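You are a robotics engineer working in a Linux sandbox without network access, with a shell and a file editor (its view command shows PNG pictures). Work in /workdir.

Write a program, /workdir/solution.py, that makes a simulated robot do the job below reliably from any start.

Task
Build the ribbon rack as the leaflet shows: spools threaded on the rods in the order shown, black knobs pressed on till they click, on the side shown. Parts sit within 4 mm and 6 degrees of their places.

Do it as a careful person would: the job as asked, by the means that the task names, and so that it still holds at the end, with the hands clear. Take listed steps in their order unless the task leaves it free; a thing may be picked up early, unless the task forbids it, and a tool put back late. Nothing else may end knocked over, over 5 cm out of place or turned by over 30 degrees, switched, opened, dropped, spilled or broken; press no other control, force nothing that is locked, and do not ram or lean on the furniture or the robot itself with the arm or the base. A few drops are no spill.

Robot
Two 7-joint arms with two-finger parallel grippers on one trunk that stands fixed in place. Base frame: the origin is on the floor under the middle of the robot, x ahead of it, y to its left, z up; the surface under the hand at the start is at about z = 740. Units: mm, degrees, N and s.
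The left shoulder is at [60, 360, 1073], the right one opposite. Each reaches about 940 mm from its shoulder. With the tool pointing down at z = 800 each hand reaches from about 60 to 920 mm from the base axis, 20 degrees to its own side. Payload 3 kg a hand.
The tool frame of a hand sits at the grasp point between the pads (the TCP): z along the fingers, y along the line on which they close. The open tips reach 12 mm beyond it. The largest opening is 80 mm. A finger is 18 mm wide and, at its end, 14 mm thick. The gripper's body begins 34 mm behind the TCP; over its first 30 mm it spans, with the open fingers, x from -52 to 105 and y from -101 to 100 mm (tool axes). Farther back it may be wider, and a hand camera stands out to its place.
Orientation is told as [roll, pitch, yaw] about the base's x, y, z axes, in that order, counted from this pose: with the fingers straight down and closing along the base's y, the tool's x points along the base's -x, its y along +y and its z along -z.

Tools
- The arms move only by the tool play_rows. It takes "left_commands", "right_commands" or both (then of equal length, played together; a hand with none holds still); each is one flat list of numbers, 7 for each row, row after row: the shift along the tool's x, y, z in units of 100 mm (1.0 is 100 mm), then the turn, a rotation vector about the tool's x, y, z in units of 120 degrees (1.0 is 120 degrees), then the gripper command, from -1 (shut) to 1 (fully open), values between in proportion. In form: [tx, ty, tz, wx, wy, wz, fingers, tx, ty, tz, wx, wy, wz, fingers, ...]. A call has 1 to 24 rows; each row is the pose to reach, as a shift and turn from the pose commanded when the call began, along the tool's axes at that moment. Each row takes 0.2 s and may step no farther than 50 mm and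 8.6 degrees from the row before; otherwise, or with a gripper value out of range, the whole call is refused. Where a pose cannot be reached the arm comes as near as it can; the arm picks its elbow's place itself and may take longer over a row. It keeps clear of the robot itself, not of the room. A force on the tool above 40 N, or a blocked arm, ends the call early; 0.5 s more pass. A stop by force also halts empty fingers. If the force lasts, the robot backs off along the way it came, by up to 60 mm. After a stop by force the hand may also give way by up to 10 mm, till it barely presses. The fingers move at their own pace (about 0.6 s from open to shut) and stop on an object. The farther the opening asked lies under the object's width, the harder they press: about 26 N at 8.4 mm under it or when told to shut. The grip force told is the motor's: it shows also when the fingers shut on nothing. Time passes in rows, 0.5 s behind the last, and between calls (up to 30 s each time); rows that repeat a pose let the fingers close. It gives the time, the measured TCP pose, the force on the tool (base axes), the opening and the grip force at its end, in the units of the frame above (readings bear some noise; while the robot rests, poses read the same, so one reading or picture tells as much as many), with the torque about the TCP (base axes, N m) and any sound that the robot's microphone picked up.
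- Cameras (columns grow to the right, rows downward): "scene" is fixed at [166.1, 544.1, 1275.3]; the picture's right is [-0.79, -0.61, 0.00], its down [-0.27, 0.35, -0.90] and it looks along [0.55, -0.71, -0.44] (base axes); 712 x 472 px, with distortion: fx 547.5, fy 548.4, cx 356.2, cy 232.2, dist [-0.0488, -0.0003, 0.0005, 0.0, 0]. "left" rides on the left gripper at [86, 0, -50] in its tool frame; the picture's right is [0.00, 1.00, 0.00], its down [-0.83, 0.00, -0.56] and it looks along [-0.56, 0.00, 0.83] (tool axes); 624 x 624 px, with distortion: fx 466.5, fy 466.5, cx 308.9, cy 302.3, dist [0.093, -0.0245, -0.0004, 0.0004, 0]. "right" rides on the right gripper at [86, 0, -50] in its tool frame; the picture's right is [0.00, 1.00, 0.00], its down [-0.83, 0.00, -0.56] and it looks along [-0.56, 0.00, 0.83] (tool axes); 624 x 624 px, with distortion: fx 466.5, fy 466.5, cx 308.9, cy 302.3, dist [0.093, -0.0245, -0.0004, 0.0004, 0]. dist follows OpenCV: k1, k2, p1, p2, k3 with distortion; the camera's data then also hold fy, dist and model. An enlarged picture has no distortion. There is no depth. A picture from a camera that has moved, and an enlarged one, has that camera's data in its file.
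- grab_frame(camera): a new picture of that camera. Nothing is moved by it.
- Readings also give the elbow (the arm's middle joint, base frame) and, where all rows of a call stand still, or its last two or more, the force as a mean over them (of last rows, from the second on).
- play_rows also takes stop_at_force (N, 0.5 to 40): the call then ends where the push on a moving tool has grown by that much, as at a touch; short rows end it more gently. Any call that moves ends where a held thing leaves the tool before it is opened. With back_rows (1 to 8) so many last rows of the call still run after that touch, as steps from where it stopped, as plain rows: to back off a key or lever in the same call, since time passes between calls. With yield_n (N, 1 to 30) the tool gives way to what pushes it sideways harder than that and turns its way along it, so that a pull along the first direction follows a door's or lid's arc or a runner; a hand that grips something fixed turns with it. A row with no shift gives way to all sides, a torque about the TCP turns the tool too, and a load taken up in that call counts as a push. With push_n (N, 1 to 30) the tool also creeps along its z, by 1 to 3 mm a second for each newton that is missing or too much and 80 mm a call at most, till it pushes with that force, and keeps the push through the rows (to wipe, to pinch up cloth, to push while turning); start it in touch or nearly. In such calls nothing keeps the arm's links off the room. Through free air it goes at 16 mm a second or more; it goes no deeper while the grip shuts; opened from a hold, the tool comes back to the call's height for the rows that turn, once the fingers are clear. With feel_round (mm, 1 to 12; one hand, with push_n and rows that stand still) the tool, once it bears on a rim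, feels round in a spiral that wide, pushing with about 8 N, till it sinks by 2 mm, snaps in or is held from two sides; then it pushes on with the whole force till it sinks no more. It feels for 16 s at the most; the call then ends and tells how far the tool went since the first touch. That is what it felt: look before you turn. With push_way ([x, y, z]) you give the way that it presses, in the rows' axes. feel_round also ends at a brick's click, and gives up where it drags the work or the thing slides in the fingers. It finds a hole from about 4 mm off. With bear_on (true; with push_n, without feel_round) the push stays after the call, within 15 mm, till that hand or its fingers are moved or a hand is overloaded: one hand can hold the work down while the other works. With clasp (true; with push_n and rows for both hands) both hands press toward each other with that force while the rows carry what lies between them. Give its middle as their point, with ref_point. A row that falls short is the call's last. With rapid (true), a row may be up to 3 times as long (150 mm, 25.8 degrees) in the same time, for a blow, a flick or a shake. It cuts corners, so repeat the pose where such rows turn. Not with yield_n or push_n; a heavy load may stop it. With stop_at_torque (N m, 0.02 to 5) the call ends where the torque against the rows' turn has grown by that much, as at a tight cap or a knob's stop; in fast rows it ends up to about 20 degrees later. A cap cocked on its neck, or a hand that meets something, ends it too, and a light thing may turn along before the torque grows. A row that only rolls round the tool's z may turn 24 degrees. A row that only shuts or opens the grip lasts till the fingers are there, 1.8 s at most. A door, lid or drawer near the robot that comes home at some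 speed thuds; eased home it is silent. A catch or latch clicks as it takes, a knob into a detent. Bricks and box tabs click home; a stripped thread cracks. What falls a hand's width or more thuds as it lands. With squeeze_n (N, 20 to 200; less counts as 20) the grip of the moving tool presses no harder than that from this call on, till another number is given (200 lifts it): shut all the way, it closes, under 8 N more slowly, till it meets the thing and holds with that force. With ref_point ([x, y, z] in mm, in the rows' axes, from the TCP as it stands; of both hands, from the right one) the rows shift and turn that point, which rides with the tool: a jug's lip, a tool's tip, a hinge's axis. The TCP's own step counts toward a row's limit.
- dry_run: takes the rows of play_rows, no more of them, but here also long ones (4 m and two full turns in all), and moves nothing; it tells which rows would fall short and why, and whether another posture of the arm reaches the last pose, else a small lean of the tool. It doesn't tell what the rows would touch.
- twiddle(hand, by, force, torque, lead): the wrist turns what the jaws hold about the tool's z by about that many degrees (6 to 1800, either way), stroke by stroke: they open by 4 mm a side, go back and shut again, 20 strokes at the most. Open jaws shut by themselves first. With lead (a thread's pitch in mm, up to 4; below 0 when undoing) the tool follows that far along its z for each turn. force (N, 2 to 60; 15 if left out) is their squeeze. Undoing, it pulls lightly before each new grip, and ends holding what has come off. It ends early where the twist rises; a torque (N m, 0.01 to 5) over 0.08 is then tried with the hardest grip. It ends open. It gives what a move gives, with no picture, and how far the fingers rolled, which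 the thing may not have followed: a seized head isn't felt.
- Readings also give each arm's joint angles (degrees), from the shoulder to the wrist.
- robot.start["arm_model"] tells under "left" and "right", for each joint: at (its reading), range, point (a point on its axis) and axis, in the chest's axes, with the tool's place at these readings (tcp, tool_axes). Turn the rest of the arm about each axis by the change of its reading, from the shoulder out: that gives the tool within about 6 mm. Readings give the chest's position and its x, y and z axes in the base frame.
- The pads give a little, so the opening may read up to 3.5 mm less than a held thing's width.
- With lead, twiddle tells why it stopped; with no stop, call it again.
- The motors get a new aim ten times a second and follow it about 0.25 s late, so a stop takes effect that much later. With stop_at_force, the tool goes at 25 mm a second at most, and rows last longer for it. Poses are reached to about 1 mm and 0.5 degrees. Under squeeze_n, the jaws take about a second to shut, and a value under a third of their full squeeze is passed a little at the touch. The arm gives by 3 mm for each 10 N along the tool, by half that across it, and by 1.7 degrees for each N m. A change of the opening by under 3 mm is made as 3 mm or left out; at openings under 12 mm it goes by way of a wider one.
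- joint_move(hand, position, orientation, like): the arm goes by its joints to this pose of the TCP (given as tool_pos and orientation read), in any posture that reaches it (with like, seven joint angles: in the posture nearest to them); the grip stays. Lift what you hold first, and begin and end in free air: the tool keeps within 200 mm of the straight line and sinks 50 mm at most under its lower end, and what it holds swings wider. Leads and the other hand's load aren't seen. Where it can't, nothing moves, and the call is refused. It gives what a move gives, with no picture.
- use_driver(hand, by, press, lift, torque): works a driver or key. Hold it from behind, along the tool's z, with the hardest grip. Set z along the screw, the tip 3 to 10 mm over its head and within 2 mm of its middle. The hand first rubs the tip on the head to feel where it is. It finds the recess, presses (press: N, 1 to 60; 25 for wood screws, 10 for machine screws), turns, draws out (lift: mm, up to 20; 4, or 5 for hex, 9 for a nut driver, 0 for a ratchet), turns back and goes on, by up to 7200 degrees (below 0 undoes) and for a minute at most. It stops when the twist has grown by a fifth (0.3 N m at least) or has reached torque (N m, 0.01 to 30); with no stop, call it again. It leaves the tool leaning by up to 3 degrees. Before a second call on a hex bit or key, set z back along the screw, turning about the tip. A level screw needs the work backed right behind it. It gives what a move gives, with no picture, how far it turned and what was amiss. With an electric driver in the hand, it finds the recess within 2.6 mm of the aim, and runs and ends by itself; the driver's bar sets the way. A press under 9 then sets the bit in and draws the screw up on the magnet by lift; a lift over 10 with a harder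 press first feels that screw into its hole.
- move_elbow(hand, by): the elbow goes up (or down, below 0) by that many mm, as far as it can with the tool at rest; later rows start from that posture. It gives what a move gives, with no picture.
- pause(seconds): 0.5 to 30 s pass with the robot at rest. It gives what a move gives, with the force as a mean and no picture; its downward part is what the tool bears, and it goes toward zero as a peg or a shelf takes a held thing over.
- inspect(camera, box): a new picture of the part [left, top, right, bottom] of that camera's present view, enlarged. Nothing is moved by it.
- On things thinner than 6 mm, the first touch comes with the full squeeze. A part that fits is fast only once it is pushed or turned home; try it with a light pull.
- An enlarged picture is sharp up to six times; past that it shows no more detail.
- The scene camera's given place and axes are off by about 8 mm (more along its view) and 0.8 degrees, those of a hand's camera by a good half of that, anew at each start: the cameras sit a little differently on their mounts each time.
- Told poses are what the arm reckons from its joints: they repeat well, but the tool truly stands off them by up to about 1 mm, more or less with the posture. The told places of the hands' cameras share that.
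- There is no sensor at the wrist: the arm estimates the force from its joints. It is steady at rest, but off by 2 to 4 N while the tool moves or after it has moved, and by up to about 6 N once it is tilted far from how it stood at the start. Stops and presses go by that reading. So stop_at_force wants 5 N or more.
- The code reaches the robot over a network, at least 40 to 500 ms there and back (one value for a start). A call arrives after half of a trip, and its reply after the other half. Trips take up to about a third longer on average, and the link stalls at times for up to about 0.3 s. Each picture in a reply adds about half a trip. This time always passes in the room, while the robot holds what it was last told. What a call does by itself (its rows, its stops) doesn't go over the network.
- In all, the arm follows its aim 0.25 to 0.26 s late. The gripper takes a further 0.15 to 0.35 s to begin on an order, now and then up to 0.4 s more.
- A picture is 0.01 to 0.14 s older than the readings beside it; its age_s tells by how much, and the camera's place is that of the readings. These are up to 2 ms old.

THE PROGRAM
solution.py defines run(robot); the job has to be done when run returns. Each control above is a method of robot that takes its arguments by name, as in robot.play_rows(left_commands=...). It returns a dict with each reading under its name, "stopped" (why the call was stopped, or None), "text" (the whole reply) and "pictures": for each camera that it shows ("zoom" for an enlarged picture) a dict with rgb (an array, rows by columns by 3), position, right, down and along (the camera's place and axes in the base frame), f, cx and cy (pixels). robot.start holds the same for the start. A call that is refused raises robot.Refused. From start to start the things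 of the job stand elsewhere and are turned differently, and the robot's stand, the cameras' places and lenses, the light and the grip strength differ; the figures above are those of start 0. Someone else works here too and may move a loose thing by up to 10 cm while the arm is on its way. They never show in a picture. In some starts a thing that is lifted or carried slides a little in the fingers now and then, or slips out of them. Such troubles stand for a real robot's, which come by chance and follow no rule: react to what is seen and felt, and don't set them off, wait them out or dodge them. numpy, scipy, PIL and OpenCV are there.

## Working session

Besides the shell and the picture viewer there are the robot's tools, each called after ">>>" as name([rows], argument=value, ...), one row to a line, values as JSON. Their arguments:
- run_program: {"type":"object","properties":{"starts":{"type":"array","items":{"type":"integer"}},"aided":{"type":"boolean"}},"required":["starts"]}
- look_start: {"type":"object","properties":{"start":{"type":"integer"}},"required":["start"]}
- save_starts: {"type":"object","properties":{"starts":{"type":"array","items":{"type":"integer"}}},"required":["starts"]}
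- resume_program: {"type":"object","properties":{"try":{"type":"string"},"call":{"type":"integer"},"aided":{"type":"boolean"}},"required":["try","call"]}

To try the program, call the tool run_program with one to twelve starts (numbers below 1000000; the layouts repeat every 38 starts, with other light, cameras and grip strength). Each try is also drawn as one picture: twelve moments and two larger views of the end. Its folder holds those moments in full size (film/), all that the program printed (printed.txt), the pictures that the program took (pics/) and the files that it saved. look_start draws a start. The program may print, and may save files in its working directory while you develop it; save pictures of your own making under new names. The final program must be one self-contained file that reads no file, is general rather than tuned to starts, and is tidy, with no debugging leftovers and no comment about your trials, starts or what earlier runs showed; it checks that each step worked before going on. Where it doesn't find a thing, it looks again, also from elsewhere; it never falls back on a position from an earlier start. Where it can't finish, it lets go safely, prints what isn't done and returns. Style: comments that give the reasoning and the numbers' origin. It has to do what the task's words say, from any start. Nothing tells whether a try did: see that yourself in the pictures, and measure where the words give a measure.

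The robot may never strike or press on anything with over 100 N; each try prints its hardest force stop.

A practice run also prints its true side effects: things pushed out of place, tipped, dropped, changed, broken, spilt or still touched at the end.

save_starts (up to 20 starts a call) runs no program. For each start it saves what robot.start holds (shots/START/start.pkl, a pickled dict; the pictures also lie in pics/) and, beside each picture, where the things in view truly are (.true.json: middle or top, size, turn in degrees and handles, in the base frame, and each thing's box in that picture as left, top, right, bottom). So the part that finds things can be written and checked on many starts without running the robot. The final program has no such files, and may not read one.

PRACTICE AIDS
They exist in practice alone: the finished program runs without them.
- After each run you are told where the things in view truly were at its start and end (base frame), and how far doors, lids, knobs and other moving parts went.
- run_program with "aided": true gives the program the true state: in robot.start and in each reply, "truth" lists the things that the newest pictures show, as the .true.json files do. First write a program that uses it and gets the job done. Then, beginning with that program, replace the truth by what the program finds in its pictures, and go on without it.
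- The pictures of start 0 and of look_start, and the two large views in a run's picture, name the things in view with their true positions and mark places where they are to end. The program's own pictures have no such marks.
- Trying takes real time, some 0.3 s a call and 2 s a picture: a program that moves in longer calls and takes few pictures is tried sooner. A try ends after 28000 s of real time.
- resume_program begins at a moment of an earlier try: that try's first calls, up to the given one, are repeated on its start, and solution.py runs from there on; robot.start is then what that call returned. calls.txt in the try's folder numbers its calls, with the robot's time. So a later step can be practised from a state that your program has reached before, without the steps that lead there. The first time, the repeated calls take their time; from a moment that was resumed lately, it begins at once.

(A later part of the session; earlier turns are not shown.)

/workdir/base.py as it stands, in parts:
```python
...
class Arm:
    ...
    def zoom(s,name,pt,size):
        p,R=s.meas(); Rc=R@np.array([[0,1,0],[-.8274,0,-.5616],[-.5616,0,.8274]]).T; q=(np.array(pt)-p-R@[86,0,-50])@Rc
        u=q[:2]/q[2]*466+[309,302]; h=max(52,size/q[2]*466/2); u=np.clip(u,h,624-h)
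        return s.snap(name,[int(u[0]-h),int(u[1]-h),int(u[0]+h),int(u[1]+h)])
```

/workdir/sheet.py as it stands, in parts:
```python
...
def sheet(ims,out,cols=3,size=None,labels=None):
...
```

>>> run_program(starts=[139,140,141,142,143,144,145,146,147,148,149,150], aided=false)

```text
start 139: the program ran to its end; ended at 949 s after 501 calls; force stops 0; side effects: none; picture: runs/066_start139/film.png
truly, at the start (base frame, mm): ribbon rack base middle [770.0, -40.0, 758.0], turned -90.0 degrees; notched rack side middle [795.0, 98.0, 811.0], turned -90.0 degrees; cross rail middle [800.0, 150.0, 759.0], turned -2.0 degrees; ribbon rod middle [615.0, 70.0, 822.0], turned -90.0 degrees; small red ribbon spool middle [762.0, -298.0, 759.0], turned -90.0 degrees; small orange ribbon spool middle [624.0, 170.0, 759.0], turned -158.0 degrees; small yellow ribbon spool middle [643.0, -359.0, 759.0], turned -112.0 degrees; small green ribbon spool middle [549.0, 67.0, 757.0], turned 29.0 degrees; small teal ribbon spool middle [875.0, -286.0, 759.0], turned 96.0 degrees; notched rack side middle [795.0, -178.0, 811.0], turned -90.0 degrees; cross rail middle [800.0, -230.0, 759.0], turned 2.0 degrees; ribbon rod middle [615.0, -150.0, 822.0], turned -90.0 degrees; small blue ribbon spool middle [856.0, 218.0, 759.0], turned -90.0 degrees; small purple ribbon spool middle [720.0, -380.0, 759.0], turned -90.0 degrees; small pink ribbon spool middle [634.0, 256.0, 759.0], turned 173.0 degrees; small white ribbon spool middle [857.0, -372.0, 759.0], turned 144.0 degrees
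truly, at the end (base frame, mm): ribbon rack base middle [746.0, -38.0, 758.0], turned -90.0 degrees; notched rack side middle [746.0, 24.0, 815.0], turned -90.0 degrees; cross rail middle [670.0, -39.0, 794.0], turned -90.0 degrees; ribbon rod middle [777.0, -28.0, 848.0], turned -179.0 degrees; small red ribbon spool middle [714.0, 4.0, 801.0], turned 0.0 degrees; small orange ribbon spool middle [715.0, -17.0, 801.0], turned -180.0 degrees; small yellow ribbon spool middle [715.0, -38.0, 801.0], turned 0.0 degrees; small green ribbon spool middle [715.0, -59.0, 801.0], turned -180.0 degrees; small teal ribbon spool middle [715.0, -80.0, 801.0], turned 0.0 degrees; notched rack side middle [747.0, -100.0, 815.0], turned -90.0 degrees; cross rail middle [822.0, -37.0, 874.0], turned 91.0 degrees; ribbon rod middle [715.0, -28.0, 803.0], turned -180.0 degrees; small blue ribbon spool middle [776.0, 3.0, 846.0], turned 1.0 degrees; small purple ribbon spool middle [776.0, -17.0, 846.0], turned -179.0 degrees; small pink ribbon spool middle [777.0, -39.0, 846.0], turned 1.0 degrees; small white ribbon spool middle [776.0, -59.0, 846.0], turned 0.0 degrees

start 140: the program ran to its end; ended at 1214 s after 548 calls; force stops 0; side effects: none; picture: runs/066_start140/film.png
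truly, at the start (base frame, mm): ribbon rack base middle [814.0, -50.0, 758.0], turned -1.0 degrees; notched rack side middle [795.0, 98.0, 811.0], turned -90.0 degrees; cross rail middle [800.0, 150.0, 759.0], turned -2.0 degrees; ribbon rod middle [615.0, 70.0, 822.0], turned -90.0 degrees; small red ribbon spool middle [762.0, -298.0, 759.0], turned -90.0 degrees; small orange ribbon spool middle [762.0, 218.0, 759.0], turned -90.0 degrees; small yellow ribbon spool middle [652.0, -242.0, 759.0], turned -79.0 degrees; small green ribbon spool middle [630.0, 227.0, 759.0], turned -154.0 degrees; small teal ribbon spool middle [856.0, -298.0, 759.0], turned -90.0 degrees; notched rack side middle [795.0, -178.0, 811.0], turned -90.0 degrees; cross rail middle [800.0, -230.0, 759.0], turned 2.0 degrees; ribbon rod middle [615.0, -150.0, 822.0], turned -90.0 degrees; small blue ribbon spool middle [856.0, 218.0, 759.0], turned -90.0 degrees; small purple ribbon spool middle [720.0, -380.0, 759.0], turned -90.0 degrees; small pink ribbon spool middle [687.0, 307.0, 759.0], turned 85.0 degrees; small white ribbon spool middle [815.0, -380.0, 759.0], turned -90.0 degrees
truly, at the end (base frame, mm): ribbon rack base middle [732.0, -38.0, 758.0], turned 0.0 degrees; notched rack side middle [670.0, -38.0, 815.0], turned 180.0 degrees; cross rail middle [732.0, -114.0, 874.0], turned 0.0 degrees; ribbon rod middle [741.0, -68.0, 848.0], turned -90.0 degrees; small red ribbon spool middle [774.0, -6.0, 801.0], turned 90.0 degrees; small orange ribbon spool middle [754.0, -7.0, 801.0], turned 90.0 degrees; small yellow ribbon spool middle [734.0, -6.0, 801.0], turned -91.0 degrees; small green ribbon spool middle [712.0, -7.0, 801.0], turned 92.0 degrees; small teal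 ribbon spool middle [692.0, -6.0, 801.0], turned 90.0 degrees; notched rack side middle [794.0, -38.0, 815.0], turned 180.0 degrees; cross rail middle [732.0, 38.0, 794.0], turned 0.0 degrees; ribbon rod middle [743.0, -6.0, 803.0], turned 90.0 degrees; small blue ribbon spool middle [772.0, -68.0, 846.0], turned 92.0 degrees; small purple ribbon spool middle [752.0, -68.0, 846.0], turned 89.0 degrees; small pink ribbon spool middle [731.0, -68.0, 846.0], turned -90.0 degrees; small white ribbon spool middle [710.0, -68.0, 846.0], turned -90.0 degrees
Trouble: the rail has slipped out of the left hand.
Trouble: the purple is not where it was.
Trouble: the black has slipped out of the left hand.
Trouble: the green has slipped out of the left hand.

start 141: the program ran to its end; ended at 861 s after 476 calls; force stops 0; side effects: none; picture: runs/066_start141/film.png
truly, at the start (base frame, mm): ribbon rack base middle [768.0, 55.0, 758.0], turned -91.0 degrees; notched rack side middle [795.0, 192.0, 811.0], turned -91.0 degrees; cross rail middle [835.0, 239.0, 759.0], turned 178.0 degrees; ribbon rod middle [615.0, 167.0, 822.0], turned -91.0 degrees; small red ribbon spool middle [748.0, -192.0, 759.0], turned -85.0 degrees; small orange ribbon spool middle [805.0, 315.0, 759.0], turned -163.0 degrees; small yellow ribbon spool middle [628.0, -142.0, 759.0], turned -166.0 degrees; small green ribbon spool middle [598.0, 348.0, 759.0], turned 96.0 degrees; small teal ribbon spool middle [850.0, -205.0, 759.0], turned -91.0 degrees; notched rack side middle [791.0, -84.0, 811.0], turned -91.0 degrees; cross rail middle [795.0, -136.0, 759.0], turned 1.0 degrees; ribbon rod middle [612.0, -53.0, 822.0], turned -91.0 degrees; small blue ribbon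 spool middle [586.0, 234.0, 759.0], turned 40.0 degrees; small purple ribbon spool middle [633.0, -282.0, 759.0], turned 145.0 degrees; small pink ribbon spool middle [682.0, 393.0, 759.0], turned 119.0 degrees; small white ribbon spool middle [808.0, -286.0, 759.0], turned -91.0 degrees
truly, at the end (base frame, mm): ribbon rack base middle [745.0, 55.0, 758.0], turned -91.0 degrees; notched rack side middle [746.0, 117.0, 815.0], turned -91.0 degrees; cross rail middle [822.0, 54.0, 874.0], turned 89.0 degrees; ribbon rod middle [775.0, 64.0, 848.0], turned -1.0 degrees; small red ribbon spool middle [714.0, 96.0, 801.0], turned 179.0 degrees; small orange ribbon spool middle [714.0, 76.0, 801.0], turned 179.0 degrees; small yellow ribbon spool middle [713.0, 56.0, 801.0], turned 179.0 degrees; small green ribbon spool middle [713.0, 35.0, 801.0], turned 180.0 degrees; small teal ribbon spool middle [713.0, 14.0, 801.0], turned -180.0 degrees; notched rack side middle [745.0, -8.0, 815.0], turned -91.0 degrees; cross rail middle [670.0, 55.0, 794.0], turned 89.0 degrees; ribbon rod middle [714.0, 65.0, 803.0], turned 179.0 degrees; small blue ribbon spool middle [776.0, 96.0, 846.0], turned -1.0 degrees; small purple ribbon spool middle [776.0, 76.0, 846.0], turned -1.0 degrees; small pink ribbon spool middle [775.0, 55.0, 846.0], turned -1.0 degrees; small white ribbon spool middle [775.0, 33.0, 846.0], turned 179.0 degrees

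start 142: the program ran to its end; ended at 924 s after 483 calls; force stops 0; side effects: none; picture: runs/066_start142/film.png
truly, at the start (base frame, mm): ribbon rack base middle [765.0, -97.0, 758.0], turned -89.0 degrees; notched rack side middle [788.0, 41.0, 811.0], turned -89.0 degrees; cross rail middle [720.0, 75.0, 759.0], turned -179.0 degrees; ribbon rod middle [609.0, 11.0, 822.0], turned -89.0 degrees; small red ribbon spool middle [862.0, -441.0, 759.0], turned -115.0 degrees; small orange ribbon spool middle [556.0, 113.0, 759.0], turned -92.0 degrees; small yellow ribbon spool middle [624.0, -331.0, 759.0], turned 90.0 degrees; small green ribbon spool middle [641.0, 147.0, 759.0], turned 5.0 degrees; small teal ribbon spool middle [854.0, -354.0, 759.0], turned -89.0 degrees; notched rack side middle [792.0, -235.0, 811.0], turned -89.0 degrees; cross rail middle [797.0, -287.0, 759.0], turned 3.0 degrees; ribbon rod middle [611.0, -209.0, 822.0], turned -89.0 degrees; small blue ribbon spool middle [858.0, 114.0, 759.0], turned -78.0 degrees; small purple ribbon spool middle [719.0, -438.0, 759.0], turned -89.0 degrees; small pink ribbon spool middle [734.0, 223.0, 759.0], turned 7.0 degrees; small white ribbon spool middle [624.0, -436.0, 759.0], turned -148.0 degrees
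truly, at the end (base frame, mm): ribbon rack base middle [741.0, -97.0, 758.0], turned -89.0 degrees; notched rack side middle [740.0, -35.0, 815.0], turned -89.0 degrees; cross rail middle [666.0, -99.0, 794.0], turned -89.0 degrees; ribbon rod middle [772.0, -87.0, 848.0], turned -179.0 degrees; small red ribbon spool middle [709.0, -56.0, 801.0], turned -179.0 degrees; small orange ribbon spool middle [709.0, -76.0, 801.0], turned 1.0 degrees; small yellow ribbon spool middle [710.0, -97.0, 801.0], turned -179.0 degrees; small green ribbon spool middle [710.0, -118.0, 801.0], turned -179.0 degrees; small teal ribbon spool middle [711.0, -139.0, 801.0], turned 1.0 degrees; notched rack side middle [743.0, -159.0, 815.0], turned -89.0 degrees; cross rail middle [818.0, -96.0, 874.0], turned 91.0 degrees; ribbon rod middle [710.0, -88.0, 803.0], turned -179.0 degrees; small blue ribbon spool middle [771.0, -55.0, 846.0], turned 1.0 degrees; small purple ribbon spool middle [771.0, -75.0, 846.0], turned 0.0 degrees; small pink ribbon spool middle [772.0, -97.0, 846.0], turned 1.0 degrees; small white ribbon spool middle [772.0, -118.0, 846.0], turned -179.0 degrees
Trouble: the rail is not where it was.

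start 143: the program ran to its end; ended at 1034 s after 548 calls; force stops 0; side effects: none; picture: runs/066_start143/film.png
truly, at the start (base frame, mm): ribbon rack base middle [765.0, -36.0, 758.0], turned -91.0 degrees; notched rack side middle [792.0, 102.0, 811.0], turned -91.0 degrees; cross rail middle [797.0, 154.0, 759.0], turned -3.0 degrees; ribbon rod middle [611.0, 76.0, 822.0], turned -91.0 degrees; small red ribbon spool middle [755.0, -294.0, 759.0], turned -91.0 degrees; small orange ribbon spool middle [760.0, 222.0, 759.0], turned -91.0 degrees; small yellow ribbon spool middle [627.0, -253.0, 759.0], turned 83.0 degrees; small green ribbon spool middle [560.0, 164.0, 759.0], turned -101.0 degrees; small teal ribbon spool middle [849.0, -295.0, 759.0], turned -91.0 degrees; notched rack side middle [789.0, -174.0, 811.0], turned -91.0 degrees; cross rail middle [793.0, -226.0, 759.0], turned 1.0 degrees; ribbon rod middle [609.0, -144.0, 822.0], turned -91.0 degrees; small blue ribbon spool middle [854.0, 221.0, 759.0], turned -91.0 degrees; small purple ribbon spool middle [631.0, -389.0, 759.0], turned 104.0 degrees; small pink ribbon spool middle [648.0, 270.0, 759.0], turned -140.0 degrees; small white ribbon spool middle [788.0, -388.0, 759.0], turned 17.0 degrees
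truly, at the end (base frame, mm): ribbon rack base middle [742.0, -37.0, 758.0], turned -90.0 degrees; notched rack side middle [742.0, 25.0, 815.0], turned -90.0 degrees; cross rail middle [666.0, -36.0, 794.0], turned -90.0 degrees; ribbon rod middle [771.0, -28.0, 848.0], turned 0.0 degrees; small red ribbon spool middle [710.0, 5.0, 801.0], turned 180.0 degrees; small orange ribbon spool middle [711.0, -15.0, 801.0], turned 180.0 degrees; small yellow ribbon spool middle [710.0, -35.0, 801.0], turned 179.0 degrees; small green ribbon spool middle [710.0, -55.0, 801.0], turned -1.0 degrees; small teal ribbon spool middle [710.0, -76.0, 801.0], turned -1.0 degrees; notched rack side middle [742.0, -99.0, 815.0], turned -90.0 degrees; cross rail middle [818.0, -37.0, 874.0], turned 90.0 degrees; ribbon rod middle [710.0, -26.0, 803.0], turned 180.0 degrees; small blue ribbon spool middle [772.0, 4.0, 846.0], turned -180.0 degrees; small purple ribbon spool middle [772.0, -17.0, 846.0], turned 0.0 degrees; small pink ribbon spool middle [772.0, -39.0, 846.0], turned 180.0 degrees; small white ribbon spool middle [772.0, -60.0, 846.0], turned 180.0 degrees
Trouble: the knob is not where it was.
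Trouble: the loaded rod is not seen to have gone home.

start 144: the program ran to its end; ended at 945 s after 501 calls; force stops 0; side effects: none; picture: runs/066_start144/film.png
truly, at the start (base frame, mm): ribbon rack base middle [750.0, 34.0, 758.0], turned -84.0 degrees; notched rack side middle [745.0, 148.0, 811.0], turned -90.0 degrees; cross rail middle [680.0, 259.0, 759.0], turned -11.0 degrees; ribbon rod middle [565.0, 120.0, 822.0], turned -90.0 degrees; small red ribbon spool middle [784.0, -331.0, 759.0], turned -77.0 degrees; small orange ribbon spool middle [532.0, 64.0, 759.0], turned -174.0 degrees; small yellow ribbon spool middle [586.0, -338.0, 759.0], turned 28.0 degrees; small green ribbon spool middle [514.0, 209.0, 759.0], turned 31.0 degrees; small teal ribbon spool middle [806.0, -248.0, 759.0], turned -90.0 degrees; notched rack side middle [745.0, -128.0, 811.0], turned -90.0 degrees; cross rail middle [750.0, -180.0, 759.0], turned 2.0 degrees; ribbon rod middle [565.0, -100.0, 822.0], turned -90.0 degrees; small blue ribbon spool middle [806.0, 268.0, 759.0], turned -90.0 degrees; small purple ribbon spool middle [690.0, -342.0, 759.0], turned 11.0 degrees; small pink ribbon spool middle [604.0, 341.0, 759.0], turned 71.0 degrees; small white ribbon spool middle [609.0, -221.0, 759.0], turned 47.0 degrees
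truly, at the end (base frame, mm): ribbon rack base middle [697.0, 11.0, 758.0], turned -90.0 degrees; notched rack side middle [697.0, 73.0, 815.0], turned -90.0 degrees; cross rail middle [773.0, 11.0, 874.0], turned -90.0 degrees; ribbon rod middle [727.0, 21.0, 848.0], turned 0.0 degrees; small red ribbon spool middle [664.0, 52.0, 801.0], turned 180.0 degrees; small orange ribbon spool middle [664.0, 32.0, 801.0], turned 180.0 degrees; small yellow ribbon spool middle [664.0, 11.0, 801.0], turned 179.0 degrees; small green ribbon spool middle [664.0, -9.0, 801.0], turned -1.0 degrees; small teal ribbon spool middle [664.0, -30.0, 801.0], turned 180.0 degrees; notched rack side middle [697.0, -52.0, 815.0], turned -90.0 degrees; cross rail middle [621.0, 10.0, 794.0], turned 90.0 degrees; ribbon rod middle [664.0, 21.0, 803.0], turned 180.0 degrees; small blue ribbon spool middle [727.0, 52.0, 846.0], turned 0.0 degrees; small purple ribbon spool middle [727.0, 31.0, 846.0], turned 0.0 degrees; small pink ribbon spool middle [727.0, 10.0, 846.0], turned -1.0 degrees; small white ribbon spool middle [727.0, -10.0, 846.0], turned 0.0 degrees
Trouble: the loaded rod is not seen to have gone home.

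start 145: the program ran to its end; ended at 1037 s after 540 calls; force stops 0; side effects: none; picture: runs/066_start145/film.png
truly, at the start (base frame, mm): ribbon rack base middle [720.0, -90.0, 758.0], turned -90.0 degrees; notched rack side middle [745.0, 48.0, 811.0], turned -90.0 degrees; cross rail middle [750.0, 100.0, 759.0], turned -2.0 degrees; ribbon rod middle [565.0, 20.0, 822.0], turned -90.0 degrees; small red ribbon spool middle [694.0, -350.0, 759.0], turned -75.0 degrees; small orange ribbon spool middle [712.0, 168.0, 759.0], turned -90.0 degrees; small yellow ribbon spool middle [615.0, -335.0, 759.0], turned -90.0 degrees; small green ribbon spool middle [570.0, 125.0, 759.0], turned -118.0 degrees; small teal ribbon spool middle [825.0, -341.0, 759.0], turned -79.0 degrees; notched rack side middle [745.0, -228.0, 811.0], turned -90.0 degrees; cross rail middle [750.0, -280.0, 759.0], turned 2.0 degrees; ribbon rod middle [565.0, -200.0, 822.0], turned -90.0 degrees; small blue ribbon spool middle [824.0, 187.0, 759.0], turned -177.0 degrees; small purple ribbon spool middle [636.0, -435.0, 759.0], turned -55.0 degrees; small pink ribbon spool middle [670.0, 250.0, 759.0], turned -90.0 degrees; small white ribbon spool middle [783.0, -439.0, 759.0], turned 21.0 degrees
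truly, at the end (base frame, mm): ribbon rack base middle [697.0, -90.0, 758.0], turned -90.0 degrees; notched rack side middle [697.0, -28.0, 815.0], turned -90.0 degrees; cross rail middle [621.0, -90.0, 794.0], turned -90.0 degrees; ribbon rod middle [727.0, -80.0, 848.0], turned -180.0 degrees; small red ribbon spool middle [665.0, -48.0, 801.0], turned -180.0 degrees; small orange ribbon spool middle [665.0, -69.0, 801.0], turned -180.0 degrees; small yellow ribbon spool middle [665.0, -89.0, 801.0], turned 0.0 degrees; small green ribbon spool middle [665.0, -110.0, 801.0], turned -179.0 degrees; small teal ribbon spool middle [665.0, -131.0, 801.0], turned 179.0 degrees; notched rack side middle [697.0, -152.0, 815.0], turned -90.0 degrees; cross rail middle [773.0, -89.0, 874.0], turned 90.0 degrees; ribbon rod middle [665.0, -80.0, 803.0], turned -180.0 degrees; small blue ribbon spool middle [727.0, -49.0, 846.0], turned 0.0 degrees; small purple ribbon spool middle [727.0, -69.0, 846.0], turned -179.0 degrees; small pink ribbon spool middle [726.0, -91.0, 846.0], turned 0.0 degrees; small white ribbon spool middle [727.0, -112.0, 846.0], turned -180.0 degrees
Trouble: the black has slipped out of the left hand.
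Trouble: the loaded rod is not seen to have gone home.

start 146: the program ran to its end; ended at 947 s after 488 calls; force stops 1, the hardest at 69 N; side effects: none; picture: runs/066_start146/film.png
truly, at the start (base frame, mm): ribbon rack base middle [710.0, -132.0, 758.0], turned -89.0 degrees; notched rack side middle [732.0, 6.0, 811.0], turned -89.0 degrees; cross rail middle [736.0, 58.0, 759.0], turned -1.0 degrees; ribbon rod middle [553.0, -26.0, 822.0], turned -89.0 degrees; small red ribbon spool middle [708.0, -390.0, 759.0], turned -89.0 degrees; small orange ribbon spool middle [696.0, 126.0, 759.0], turned -89.0 degrees; small yellow ribbon spool middle [611.0, -379.0, 759.0], turned -89.0 degrees; small green ribbon spool middle [530.0, 87.0, 759.0], turned 164.0 degrees; small teal ribbon spool middle [802.0, -388.0, 759.0], turned -89.0 degrees; notched rack side middle [738.0, -270.0, 811.0], turned -89.0 degrees; cross rail middle [744.0, -321.0, 759.0], turned 3.0 degrees; ribbon rod middle [558.0, -246.0, 822.0], turned -89.0 degrees; small blue ribbon spool middle [790.0, 128.0, 759.0], turned -89.0 degrees; small purple ribbon spool middle [639.0, -470.0, 759.0], turned 74.0 degrees; small pink ribbon spool middle [556.0, 227.0, 759.0], turned 173.0 degrees; small white ribbon spool middle [810.0, -472.0, 759.0], turned 151.0 degrees
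truly, at the end (base frame, mm): ribbon rack base middle [685.0, -132.0, 758.0], turned -88.0 degrees; notched rack side middle [684.0, -70.0, 815.0], turned -88.0 degrees; cross rail middle [610.0, -135.0, 794.0], turned -89.0 degrees; ribbon rod middle [716.0, -121.0, 848.0], turned -178.0 degrees; small red ribbon spool middle [653.0, -92.0, 801.0], turned 1.0 degrees; small orange ribbon spool middle [653.0, -112.0, 801.0], turned 1.0 degrees; small yellow ribbon spool middle [654.0, -133.0, 801.0], turned -179.0 degrees; small green ribbon spool middle [654.0, -154.0, 801.0], turned -179.0 degrees; small teal ribbon spool middle [655.0, -175.0, 801.0], turned 0.0 degrees; notched rack side middle [687.0, -195.0, 815.0], turned -88.0 degrees; cross rail middle [761.0, -130.0, 874.0], turned 92.0 degrees; ribbon rod middle [654.0, -123.0, 803.0], turned -179.0 degrees; small blue ribbon spool middle [715.0, -89.0, 846.0], turned -178.0 degrees; small purple ribbon spool middle [716.0, -109.0, 846.0], turned -178.0 degrees; small pink ribbon spool middle [716.0, -130.0, 846.0], turned 2.0 degrees; small white ribbon spool middle [717.0, -151.0, 846.0], turned 2.0 degrees
Trouble: the white is not where it was.

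start 147: the program ran to its end; ended at 1173 s after 553 calls; force stops 0; side effects: none; picture: runs/066_start147/film.png
truly, at the start (base frame, mm): ribbon rack base middle [720.0, -90.0, 758.0], turned -90.0 degrees; notched rack side middle [745.0, 48.0, 811.0], turned -90.0 degrees; cross rail middle [790.0, 122.0, 759.0], turned 37.0 degrees; ribbon rod middle [565.0, 20.0, 822.0], turned -90.0 degrees; small red ribbon spool middle [712.0, -348.0, 759.0], turned -90.0 degrees; small orange ribbon spool middle [496.0, 66.0, 756.0], turned -103.0 degrees; small yellow ribbon spool middle [579.0, -265.0, 759.0], turned 162.0 degrees; small green ribbon spool middle [618.0, 130.0, 759.0], turned -13.0 degrees; small teal ribbon spool middle [800.0, -326.0, 759.0], turned -67.0 degrees; notched rack side middle [745.0, -228.0, 811.0], turned -90.0 degrees; cross rail middle [770.0, -263.0, 759.0], turned -1.0 degrees; ribbon rod middle [565.0, -200.0, 822.0], turned -90.0 degrees; small blue ribbon spool middle [515.0, 166.0, 759.0], turned -55.0 degrees; small purple ribbon spool middle [620.0, -429.0, 759.0], turned -57.0 degrees; small pink ribbon spool middle [609.0, 241.0, 759.0], turned 95.0 degrees; small white ribbon spool middle [819.0, -428.0, 759.0], turned 27.0 degrees
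truly, at the end (base frame, mm): ribbon rack base middle [692.0, -92.0, 758.0], turned -90.0 degrees; notched rack side middle [692.0, -29.0, 815.0], turned -90.0 degrees; cross rail middle [769.0, -91.0, 874.0], turned -90.0 degrees; ribbon rod middle [723.0, -82.0, 848.0], turned 0.0 degrees; small red ribbon spool middle [660.0, -50.0, 801.0], turned 0.0 degrees; small orange ribbon spool middle [660.0, -71.0, 801.0], turned -179.0 degrees; small yellow ribbon spool middle [660.0, -91.0, 801.0], turned 1.0 degrees; small green ribbon spool middle [660.0, -113.0, 801.0], turned -179.0 degrees; small teal ribbon spool middle [660.0, -134.0, 801.0], turned 1.0 degrees; notched rack side middle [693.0, -154.0, 815.0], turned -90.0 degrees; cross rail middle [617.0, -92.0, 794.0], turned -90.0 degrees; ribbon rod middle [660.0, -82.0, 803.0], turned -179.0 degrees; small blue ribbon spool middle [722.0, -50.0, 846.0], turned 0.0 degrees; small purple ribbon spool middle [723.0, -70.0, 846.0], turned -180.0 degrees; small pink ribbon spool middle [723.0, -92.0, 846.0], turned 1.0 degrees; small white ribbon spool middle [723.0, -113.0, 846.0], turned 1.0 degrees
Trouble: the pink is not where it was.

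start 148: the program ran to its end; ended at 1016 s after 511 calls; force stops 0; side effects: none; picture: runs/066_start148/film.png
truly, at the start (base frame, mm): ribbon rack base middle [721.0, -92.0, 758.0], turned -89.0 degrees; notched rack side middle [743.0, 47.0, 811.0], turned -89.0 degrees; cross rail middle [747.0, 99.0, 759.0], turned -1.0 degrees; ribbon rod middle [564.0, 16.0, 822.0], turned -89.0 degrees; small red ribbon spool middle [730.0, -354.0, 759.0], turned -92.0 degrees; small orange ribbon spool middle [708.0, 166.0, 759.0], turned -89.0 degrees; small yellow ribbon spool middle [638.0, -334.0, 759.0], turned -90.0 degrees; small green ribbon spool middle [598.0, 107.0, 759.0], turned -156.0 degrees; small teal ribbon spool middle [811.0, -348.0, 759.0], turned -89.0 degrees; notched rack side middle [748.0, -229.0, 811.0], turned -89.0 degrees; cross rail middle [719.0, -270.0, 759.0], turned -179.0 degrees; ribbon rod middle [568.0, -204.0, 822.0], turned -89.0 degrees; small blue ribbon spool middle [802.0, 168.0, 759.0], turned -89.0 degrees; small purple ribbon spool middle [667.0, -444.0, 759.0], turned 65.0 degrees; small pink ribbon spool middle [603.0, 250.0, 759.0], turned 63.0 degrees; small white ribbon spool middle [772.0, -431.0, 759.0], turned -89.0 degrees
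truly, at the end (base frame, mm): ribbon rack base middle [698.0, -92.0, 758.0], turned -89.0 degrees; notched rack side middle [697.0, -30.0, 815.0], turned -89.0 degrees; cross rail middle [774.0, -90.0, 874.0], turned 91.0 degrees; ribbon rod middle [728.0, -82.0, 848.0], turned -179.0 degrees; small red ribbon spool middle [665.0, -51.0, 801.0], turned -179.0 degrees; small orange ribbon spool middle [665.0, -71.0, 801.0], turned -179.0 degrees; small yellow ribbon spool middle [666.0, -91.0, 801.0], turned 1.0 degrees; small green ribbon spool middle [666.0, -112.0, 801.0], turned 1.0 degrees; small teal ribbon spool middle [667.0, -134.0, 801.0], turned 1.0 degrees; notched rack side middle [699.0, -154.0, 815.0], turned -89.0 degrees; cross rail middle [622.0, -94.0, 794.0], turned -89.0 degrees; ribbon rod middle [666.0, -83.0, 803.0], turned -179.0 degrees; small blue ribbon spool middle [727.0, -51.0, 846.0], turned 2.0 degrees; small purple ribbon spool middle [728.0, -71.0, 846.0], turned -179.0 degrees; small pink ribbon spool middle [729.0, -92.0, 846.0], turned -179.0 degrees; small white ribbon spool middle [729.0, -113.0, 846.0], turned -179.0 degrees

start 149: the program ran to its end; ended at 1097 s after 485 calls; force stops 0; side effects: none; picture: runs/066_start149/film.png
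truly, at the start (base frame, mm): ribbon rack base middle [784.0, -4.0, 758.0], turned 82.0 degrees; notched rack side middle [795.0, 148.0, 811.0], turned -90.0 degrees; cross rail middle [800.0, 200.0, 759.0], turned -2.0 degrees; ribbon rod middle [615.0, 120.0, 822.0], turned -90.0 degrees; small red ribbon spool middle [762.0, -248.0, 759.0], turned -90.0 degrees; small orange ribbon spool middle [737.0, 280.0, 759.0], turned -89.0 degrees; small yellow ribbon spool middle [674.0, -245.0, 759.0], turned 62.0 degrees; small green ribbon spool middle [547.0, 224.0, 756.0], turned 69.0 degrees; small teal ribbon spool middle [856.0, -248.0, 759.0], turned -90.0 degrees; notched rack side middle [795.0, -128.0, 811.0], turned -90.0 degrees; cross rail middle [800.0, -180.0, 759.0], turned 2.0 degrees; ribbon rod middle [615.0, -100.0, 822.0], turned -90.0 degrees; small blue ribbon spool middle [856.0, 268.0, 759.0], turned -90.0 degrees; small purple ribbon spool middle [685.0, -341.0, 759.0], turned -1.0 degrees; small pink ribbon spool middle [720.0, 350.0, 759.0], turned -90.0 degrees; small white ribbon spool middle [845.0, -335.0, 759.0], turned -107.0 degrees
truly, at the end (base frame, mm): ribbon rack base middle [745.0, 10.0, 758.0], turned 90.0 degrees; notched rack side middle [745.0, 72.0, 815.0], turned -90.0 degrees; cross rail middle [821.0, 10.0, 874.0], turned -90.0 degrees; ribbon rod middle [776.0, 20.0, 848.0], turned 0.0 degrees; small red ribbon spool middle [714.0, 52.0, 801.0], turned 0.0 degrees; small orange ribbon spool middle [714.0, 32.0, 801.0], turned 180.0 degrees; small yellow ribbon spool middle [714.0, 11.0, 801.0], turned -180.0 degrees; small green ribbon spool middle [714.0, -10.0, 801.0], turned -1.0 degrees; small teal ribbon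 spool middle [714.0, -31.0, 801.0], turned 0.0 degrees; notched rack side middle [746.0, -52.0, 815.0], turned -90.0 degrees; cross rail middle [670.0, 9.0, 794.0], turned 90.0 degrees; ribbon rod middle [714.0, 20.0, 803.0], turned -180.0 degrees; small blue ribbon spool middle [776.0, 52.0, 846.0], turned -180.0 degrees; small purple ribbon spool middle [776.0, 31.0, 846.0], turned 0.0 degrees; small pink ribbon spool middle [776.0, 11.0, 846.0], turned -179.0 degrees; small white ribbon spool middle [777.0, -11.0, 846.0], turned 0.0 degrees

start 150: the program ran to its end; ended at 3857 s after 1022 calls; force stops 0; side effects: none; picture: runs/066_start150/film.png
truly, at the start (base frame, mm): ribbon rack base middle [713.0, -44.0, 758.0], turned -89.0 degrees; notched rack side middle [736.0, 94.0, 811.0], turned -89.0 degrees; cross rail middle [740.0, 146.0, 759.0], turned -1.0 degrees; ribbon rod middle [556.0, 63.0, 822.0], turned -89.0 degrees; small red ribbon spool middle [710.0, -303.0, 759.0], turned -89.0 degrees; small orange ribbon spool middle [701.0, 213.0, 759.0], turned -89.0 degrees; small yellow ribbon spool middle [573.0, -321.0, 759.0], turned 76.0 degrees; small green ribbon spool middle [593.0, 150.0, 759.0], turned 178.0 degrees; small teal ribbon spool middle [804.0, -301.0, 759.0], turned -89.0 degrees; notched rack side middle [741.0, -182.0, 811.0], turned -89.0 degrees; cross rail middle [746.0, -234.0, 759.0], turned 3.0 degrees; ribbon rod middle [560.0, -157.0, 822.0], turned -89.0 degrees; small blue ribbon spool middle [795.0, 215.0, 759.0], turned -89.0 degrees; small purple ribbon spool middle [669.0, -385.0, 759.0], turned -89.0 degrees; small pink ribbon spool middle [584.0, 278.0, 759.0], turned -157.0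 degrees; small white ribbon spool middle [764.0, -384.0, 759.0], turned -89.0 degrees
truly, at the end (base frame, mm): ribbon rack base middle [690.0, -43.0, 758.0], turned -88.0 degrees; notched rack side middle [689.0, 18.0, 815.0], turned -88.0 degrees; cross rail middle [615.0, -45.0, 794.0], turned -88.0 degrees; ribbon rod middle [721.0, -34.0, 848.0], turned -178.0 degrees; small orange ribbon spool middle [906.0, 531.0, 767.0], turned 146.0 degrees; small green ribbon spool middle [885.0, 496.0, 767.0], turned 144.0 degrees; notched rack side middle [693.0, -106.0, 815.0], turned -88.0 degrees; cross rail middle [767.0, -41.0, 874.0], turned 92.0 degrees; small blue ribbon spool middle [720.0, -3.0, 846.0], turned -178.0 degrees; small purple ribbon spool middle [721.0, -23.0, 846.0], turned 2.0 degrees; small pink ribbon spool middle [721.0, -45.0, 846.0], turned -178.0 degrees; small white ribbon spool middle [722.0, -66.0, 846.0], turned 2.0 degrees; small black ribbon spool middle [723.0, -86.0, 846.0], turned -178.0 degrees; black rod knob middle [860.0, 455.0, 766.0], turned -32.0 degrees; tea towel middle [685.0, -502.0, 763.0], its own corners [[673.0, -536.0, 741.0], [805.0, -463.0, 741.0], [674.0, -436.0, 762.0], [511.0, -515.0, 742.0]], 19% lying open; yellow baby t-shirt middle [728.0, 450.0, 763.0], its own corners (two of the hem, then the upper outer ends) [[784.0, 401.0, 775.0], [632.0, 400.0, 742.0], [714.0, 546.0, 741.0], [803.0, 418.0, 767.0]], the middle of its top edge [794.0, 405.0, 742.0], 25% lying open
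Trouble: the rail is not where it was.
Trouble: the loaded rod has slipped out of the left hand.
Trouble: the loaded rod is nowhere to be seen.
Trouble: the loaded rod is nowhere to be seen.
Trouble: the loaded rod is nowhere to be seen.
Trouble: the loaded rod is nowhere to be seen.
Trouble: the loaded rod is nowhere to be seen.
Trouble: the loaded rod is nowhere to be seen.
Trouble: the loaded rod is nowhere to be seen.
Not done, since the loaded rod is nowhere to be seen: the lower rod, checking the right side, checking the left side, checking the rear rail, checking the front rail, checking the upper rod.
```

```bash
cd /workdir
ls runs/066_start150 runs/066_start150/film; cat sheet.py; grep -n -i 'stopped\|force' runs/066_start146/calls.txt | grep -v stop_at_force | head; sed -n 1,5p runs/066_start150/calls.txt | cut -c1-250
```

```text
runs/066_start150:
calls.txt
film
film.png
pics
printed.txt
solution.py

runs/066_start150/film:
00_0s.png
01_75s.png
02_166s.png
03_271s.png
04_527s.png
05_813s.png
06_1246s.png
07_1579s.png
08_2216s.png
09_2771s.png
10_3643s.png
11_3857s.png
import sys,pickle,glob,numpy as np
from PIL import Image, ImageDraw
def sheet(ims,out,cols=3,size=None,labels=None):
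    ims=[Image.fromarray(np.asarray(i).astype(np.uint8)) if not isinstance(i,Image.Image) else i.convert('RGB') for i in ims]
    if size: ims=[i.resize((size,int(size*i.height/i.width)),Image.LANCZOS) for i in ims]
    w=max(i.width for i in ims);h=max(i.height for i in ims)
    W=Image.new('RGB',(w*min(cols,len(ims)),h*((len(ims)+cols-1)//cols)))
    for k,i in enumerate(ims):
        W.paste(i,((k%cols)*w,(k//cols)*h))
        if labels: ImageDraw.Draw(W).text(((k%cols)*w+4,(k//cols)*h+2),str(labels[k]),fill=(255,255,0),font_size=16,stroke_width=1,stroke_fill=(0,0,0))
    W.save(out)
if __name__=='__main__':
    cols,size=int(sys.argv[1]),int(sys.argv[2]); fs=sys.argv[3:]
    sheet([pickle.load(open(f,'rb'))['rgb'] if f.endswith('pkl') else Image.open(f) for f in fs],'v/a.png',cols,size or None,[f.split('/')[-1][:-4] for f in fs])
1 1.6 s joint_move
2 3.3 s joint_move
3 3.4 s inspect
4 5.6 s joint_move
5 6.8 s joint_move
```

View /workdir/runs/066_start150/film.png

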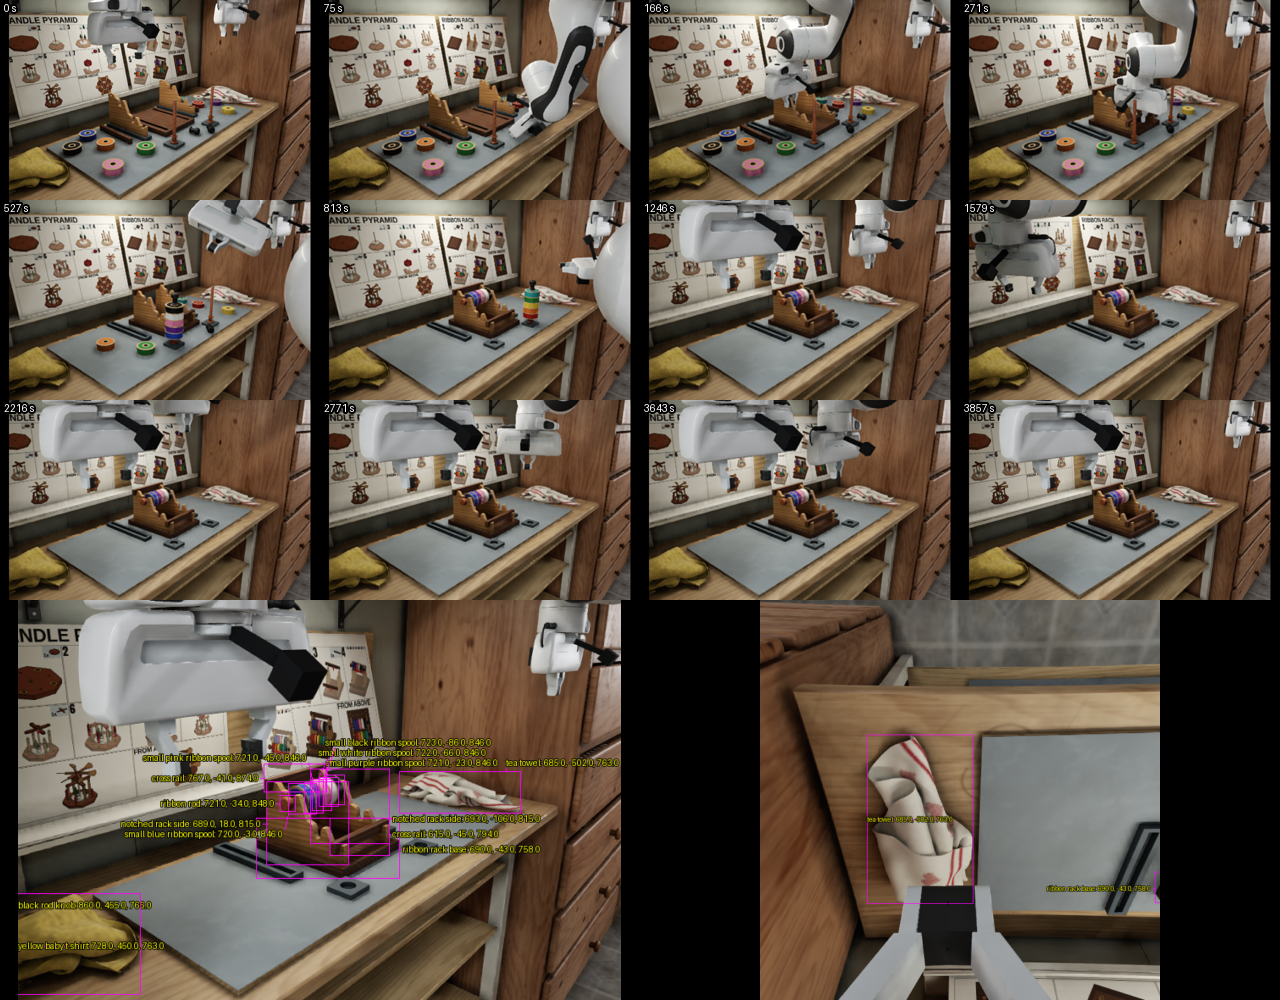

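```bash
cd /workdir && awk '$2>790 && $2<900' runs/066_start150/calls.txt | cut -c1-200; ls runs/066_start150/pics | wc -l; ls runs/066_start150/pics | grep png | sed -n '95,135p' | tr '\n' ' '; cat runs/066_start150/pics/100_zoom.json | head -40
```

```text
441 806.1 s joint_move
442 808.9 s joint_move
443 811.1 s joint_move
444 812.7 s joint_move
445 814.0 s joint_move
446 815.2 s play_rows
447 815.2 s inspect
448 817.6 s play_rows
449 817.7 s inspect
450 820.2 s play_rows
451 821.6 s play_rows
452 823.2 s play_rows
453 825.3 s pause
454 826.5 s play_rows
455 828.6 s pause
456 831.8 s joint_move
457 831.9 s inspect
458 833.4 s joint_move
459 834.8 s joint_move
460 834.9 s inspect
461 837.2 s joint_move
462 839.5 s joint_move
463 839.5 s inspect
464 871.9 s joint_move
465 872.0 s inspect
466 874.2 s joint_move
467 874.3 s inspect
468 876.7 s joint_move
469 878.9 s joint_move
470 879.0 s inspect
670
236_zoom.png 243_zoom.png 245_zoom.png 249_zoom.png 253_zoom.png 258_zoom.png 264_zoom.png 267_zoom.png 271_zoom.png 276_zoom.png 282_zoom.png 288_zoom.png 290_zoom.png 295_zoom.png 297_zoom.png 302_zoom.png 308_zoom.png 310_zoom.png 314_zoom.png 320_zoom.png 325_zoom.png 337_zoom.png 339_zoom.png 343_zoom.png 346_zoom.png 348_zoom.png 350_zoom.png 356_zoom.png 362_zoom.png 364_zoom.png 368_zoom.png 371_zoom.png 377_zoom.png 382_zoom.png 384_zoom.png 388_zoom.png 392_zoom.png 398_zoom.png 404_zoom.png 406_zoom.png 410_zoom.png cat: runs/066_start150/pics/100_zoom.json: No such file or directory
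```

```bash
cd /workdir && python - <<'E'
from PIL import Image
from sheet import sheet
ims=[];lab=[]
for s in range(139,150):
    im=Image.open(f'runs/066_start{s}/film.png'); 
    import glob
    f=sorted(glob.glob(f'runs/066_start{s}/film/*.png'))[-1]
    im=Image.open(f); print(im.size); lab.append(s)
    ims.append(im.crop((220,130,560,400)))
sheet(ims,'v/a.png',4,400,lab)
E
```

```text
(640, 400)
(640, 400)
(640, 400)
(640, 400)
(640, 400)
(640, 400)
(640, 400)
(640, 400)
(640, 400)
(640, 400)
(640, 400)
```

View /workdir/v/a.png

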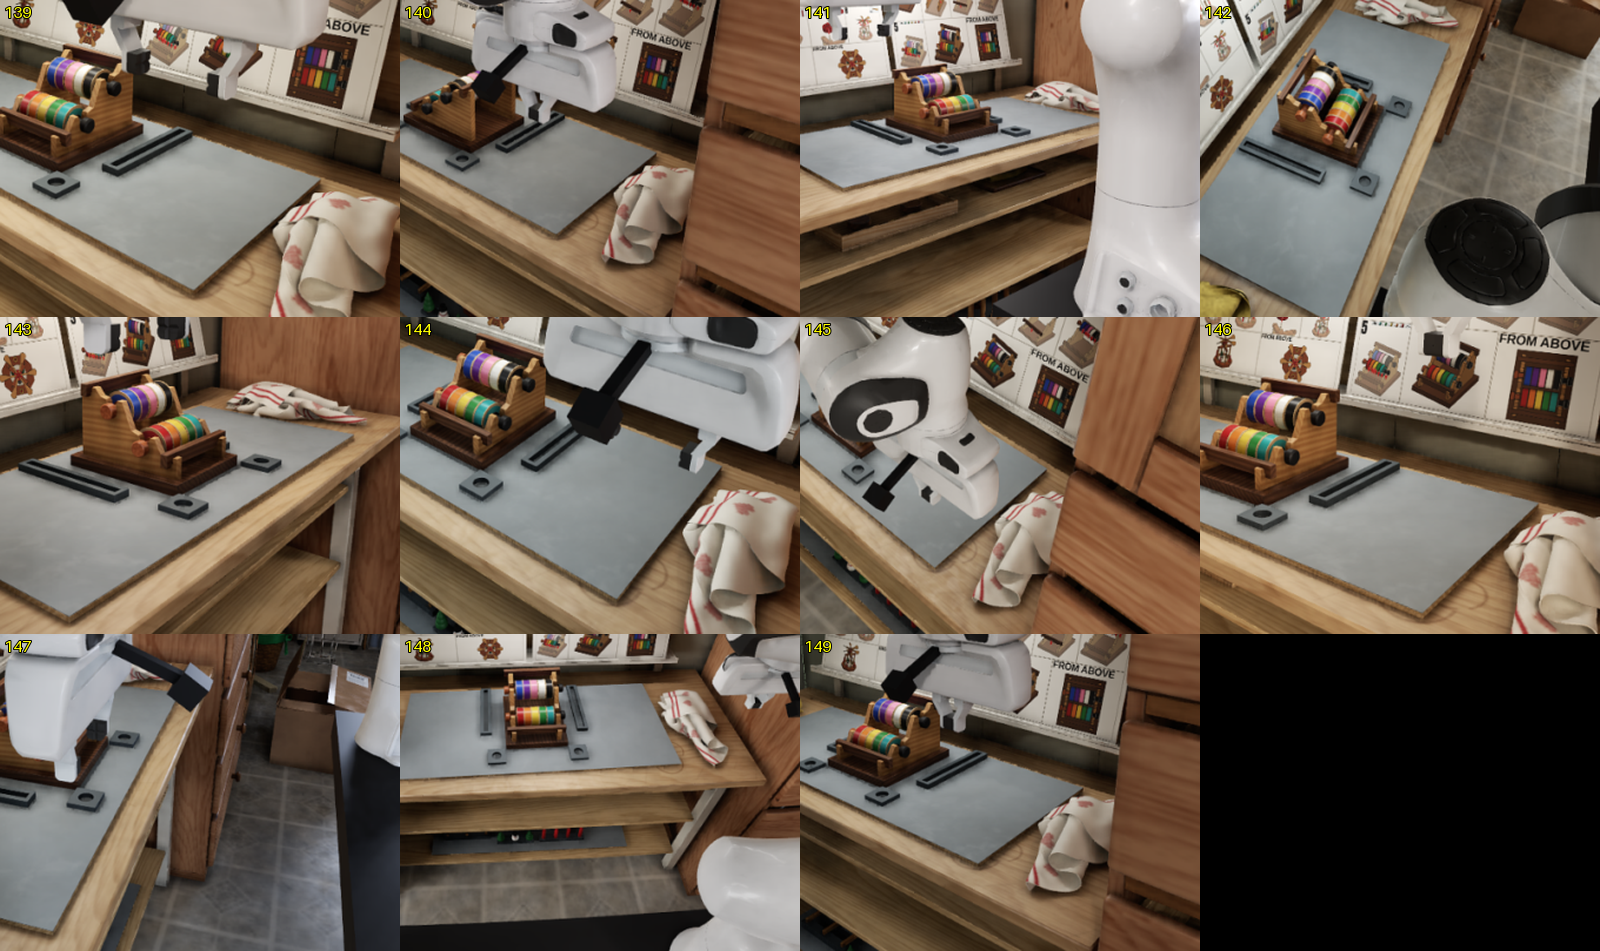

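```bash
cd /workdir && python - <<'E'
from PIL import Image
from sheet import sheet
import glob,re
ims=[];lab=[]
key=lambda f:int(re.findall(r'(\d+)_zoom',f)[0])
for s in (140,145,147):
    fs=sorted(glob.glob(f'runs/066_start{s}/pics/*zoom.png'),key=key)
    for f in fs[-2:]:
        ims.append(Image.open(f)); lab.append(f'{s} {key(f)}')
for n in (447,449,457,460,463,465):
    ims.append(Image.open(f'runs/066_start150/pics/{n}_zoom.png')); lab.append(f'150 {n}')
sheet(ims,'v/a.png',4,400,lab)
E
cat runs/066_start150/pics/449_zoom.json | tr -d ' \n'; echo; cat runs/066_start150/pics/457_zoom.json | tr -d ' \n'
```

```text
{"position":[689.5,-301.2,816.5],"right":[0.0019,1.0,0.0036],"down":[0.5571,-0.004,0.8304],"along":[0.8304,0.0005,-0.5572],"f":482.6,"cx":309.2,"cy":302.5,"age_s":0.045}Traceback (most recent call last):
  File "<stdin>", line 11, in <module>
    fp = builtins.open(filename, "rb")
FileNotFoundError: [Errno 2] No such file or directory: 'runs/066_start150/pics/457_zoom.png'
cat: runs/066_start150/pics/457_zoom.json: No such file or directory
```

View /workdir/v/a.png

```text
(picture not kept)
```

```bash
cd /workdir && python - <<'E'
from PIL import Image
from sheet import sheet
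import glob,re
ims=[];lab=[]
key=lambda f:int(re.findall(r'(\d+)_zoom',f)[0])
for s in (140,145,147):
    fs=sorted(glob.glob(f'runs/066_start{s}/pics/*zoom.png'),key=key)
    for f in fs[-2:]:
        ims.append(Image.open(f)); lab.append(f'{s} {key(f)}')
fs=sorted(glob.glob(f'runs/066_start150/pics/*zoom.png'),key=key)
calls=[int(l.split()[0]) for l in open('runs/066_start150/calls.txt') if 'inspect' in l]
print(len(fs),len(calls))
m=dict(zip(calls,fs))
for n in (447,449,457,460,463,465):
    ims.append(Image.open(m[n])); lab.append(f'150 call {n}'); print(n,m[n],open(m[n][:-3]+'json').read().replace('\n','').replace(' ','')[:150])
sheet(ims,'v/a.png',4,400,lab)
E
```

```text
332 332
447 runs/066_start150/pics/495_zoom.png {"position":[448.9,-219.7,926.0],"right":[0.5005,-0.8658,0.0009],"down":[-0.4828,-0.2799,-0.8298],"along":[0.7186,0.4148,-0.5581],"f":482.6,"cx":309.2
449 runs/066_start150/pics/497_zoom.png {"position":[480.2,-201.8,925.7],"right":[0.5005,-0.8657,0.0013],"down":[-0.4827,-0.2803,-0.8297],"along":[0.7187,0.4146,-0.5582],"f":482.6,"cx":309.2
457 runs/066_start150/pics/505_zoom.png {"position":[401.1,-158.9,1037.5],"right":[-0.0007,1.0,0.0009],"down":[0.8687,0.0002,0.4954],"along":[0.4954,0.0011,-0.8687],"f":482.6,"cx":309.2,"cy"
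460 runs/066_start150/pics/508_zoom.png {"position":[490.1,-300.1,1037.3],"right":[-0.9084,0.4182,0.006],"down":[0.3648,0.7854,0.5],"along":[0.2044,0.4563,-0.8661],"f":482.6,"cx":309.2,"cy":
463 runs/066_start150/pics/511_zoom.png {"position":[490.0,-18.0,1036.5],"right":[0.9069,0.4214,-0.0007],"down":[0.3645,-0.7834,0.5035],"along":[0.2116,-0.4568,-0.8641],"f":482.6,"cx":309.2,
465 runs/066_start150/pics/514_zoom.png {"position":[414.7,-146.3,1036.3],"right":[-0.0015,1.0,-0.0011],"down":[0.8652,0.0019,0.5014],"along":[0.5014,-0.0002,-0.8652],"f":482.6,"cx":309.2,"c
```

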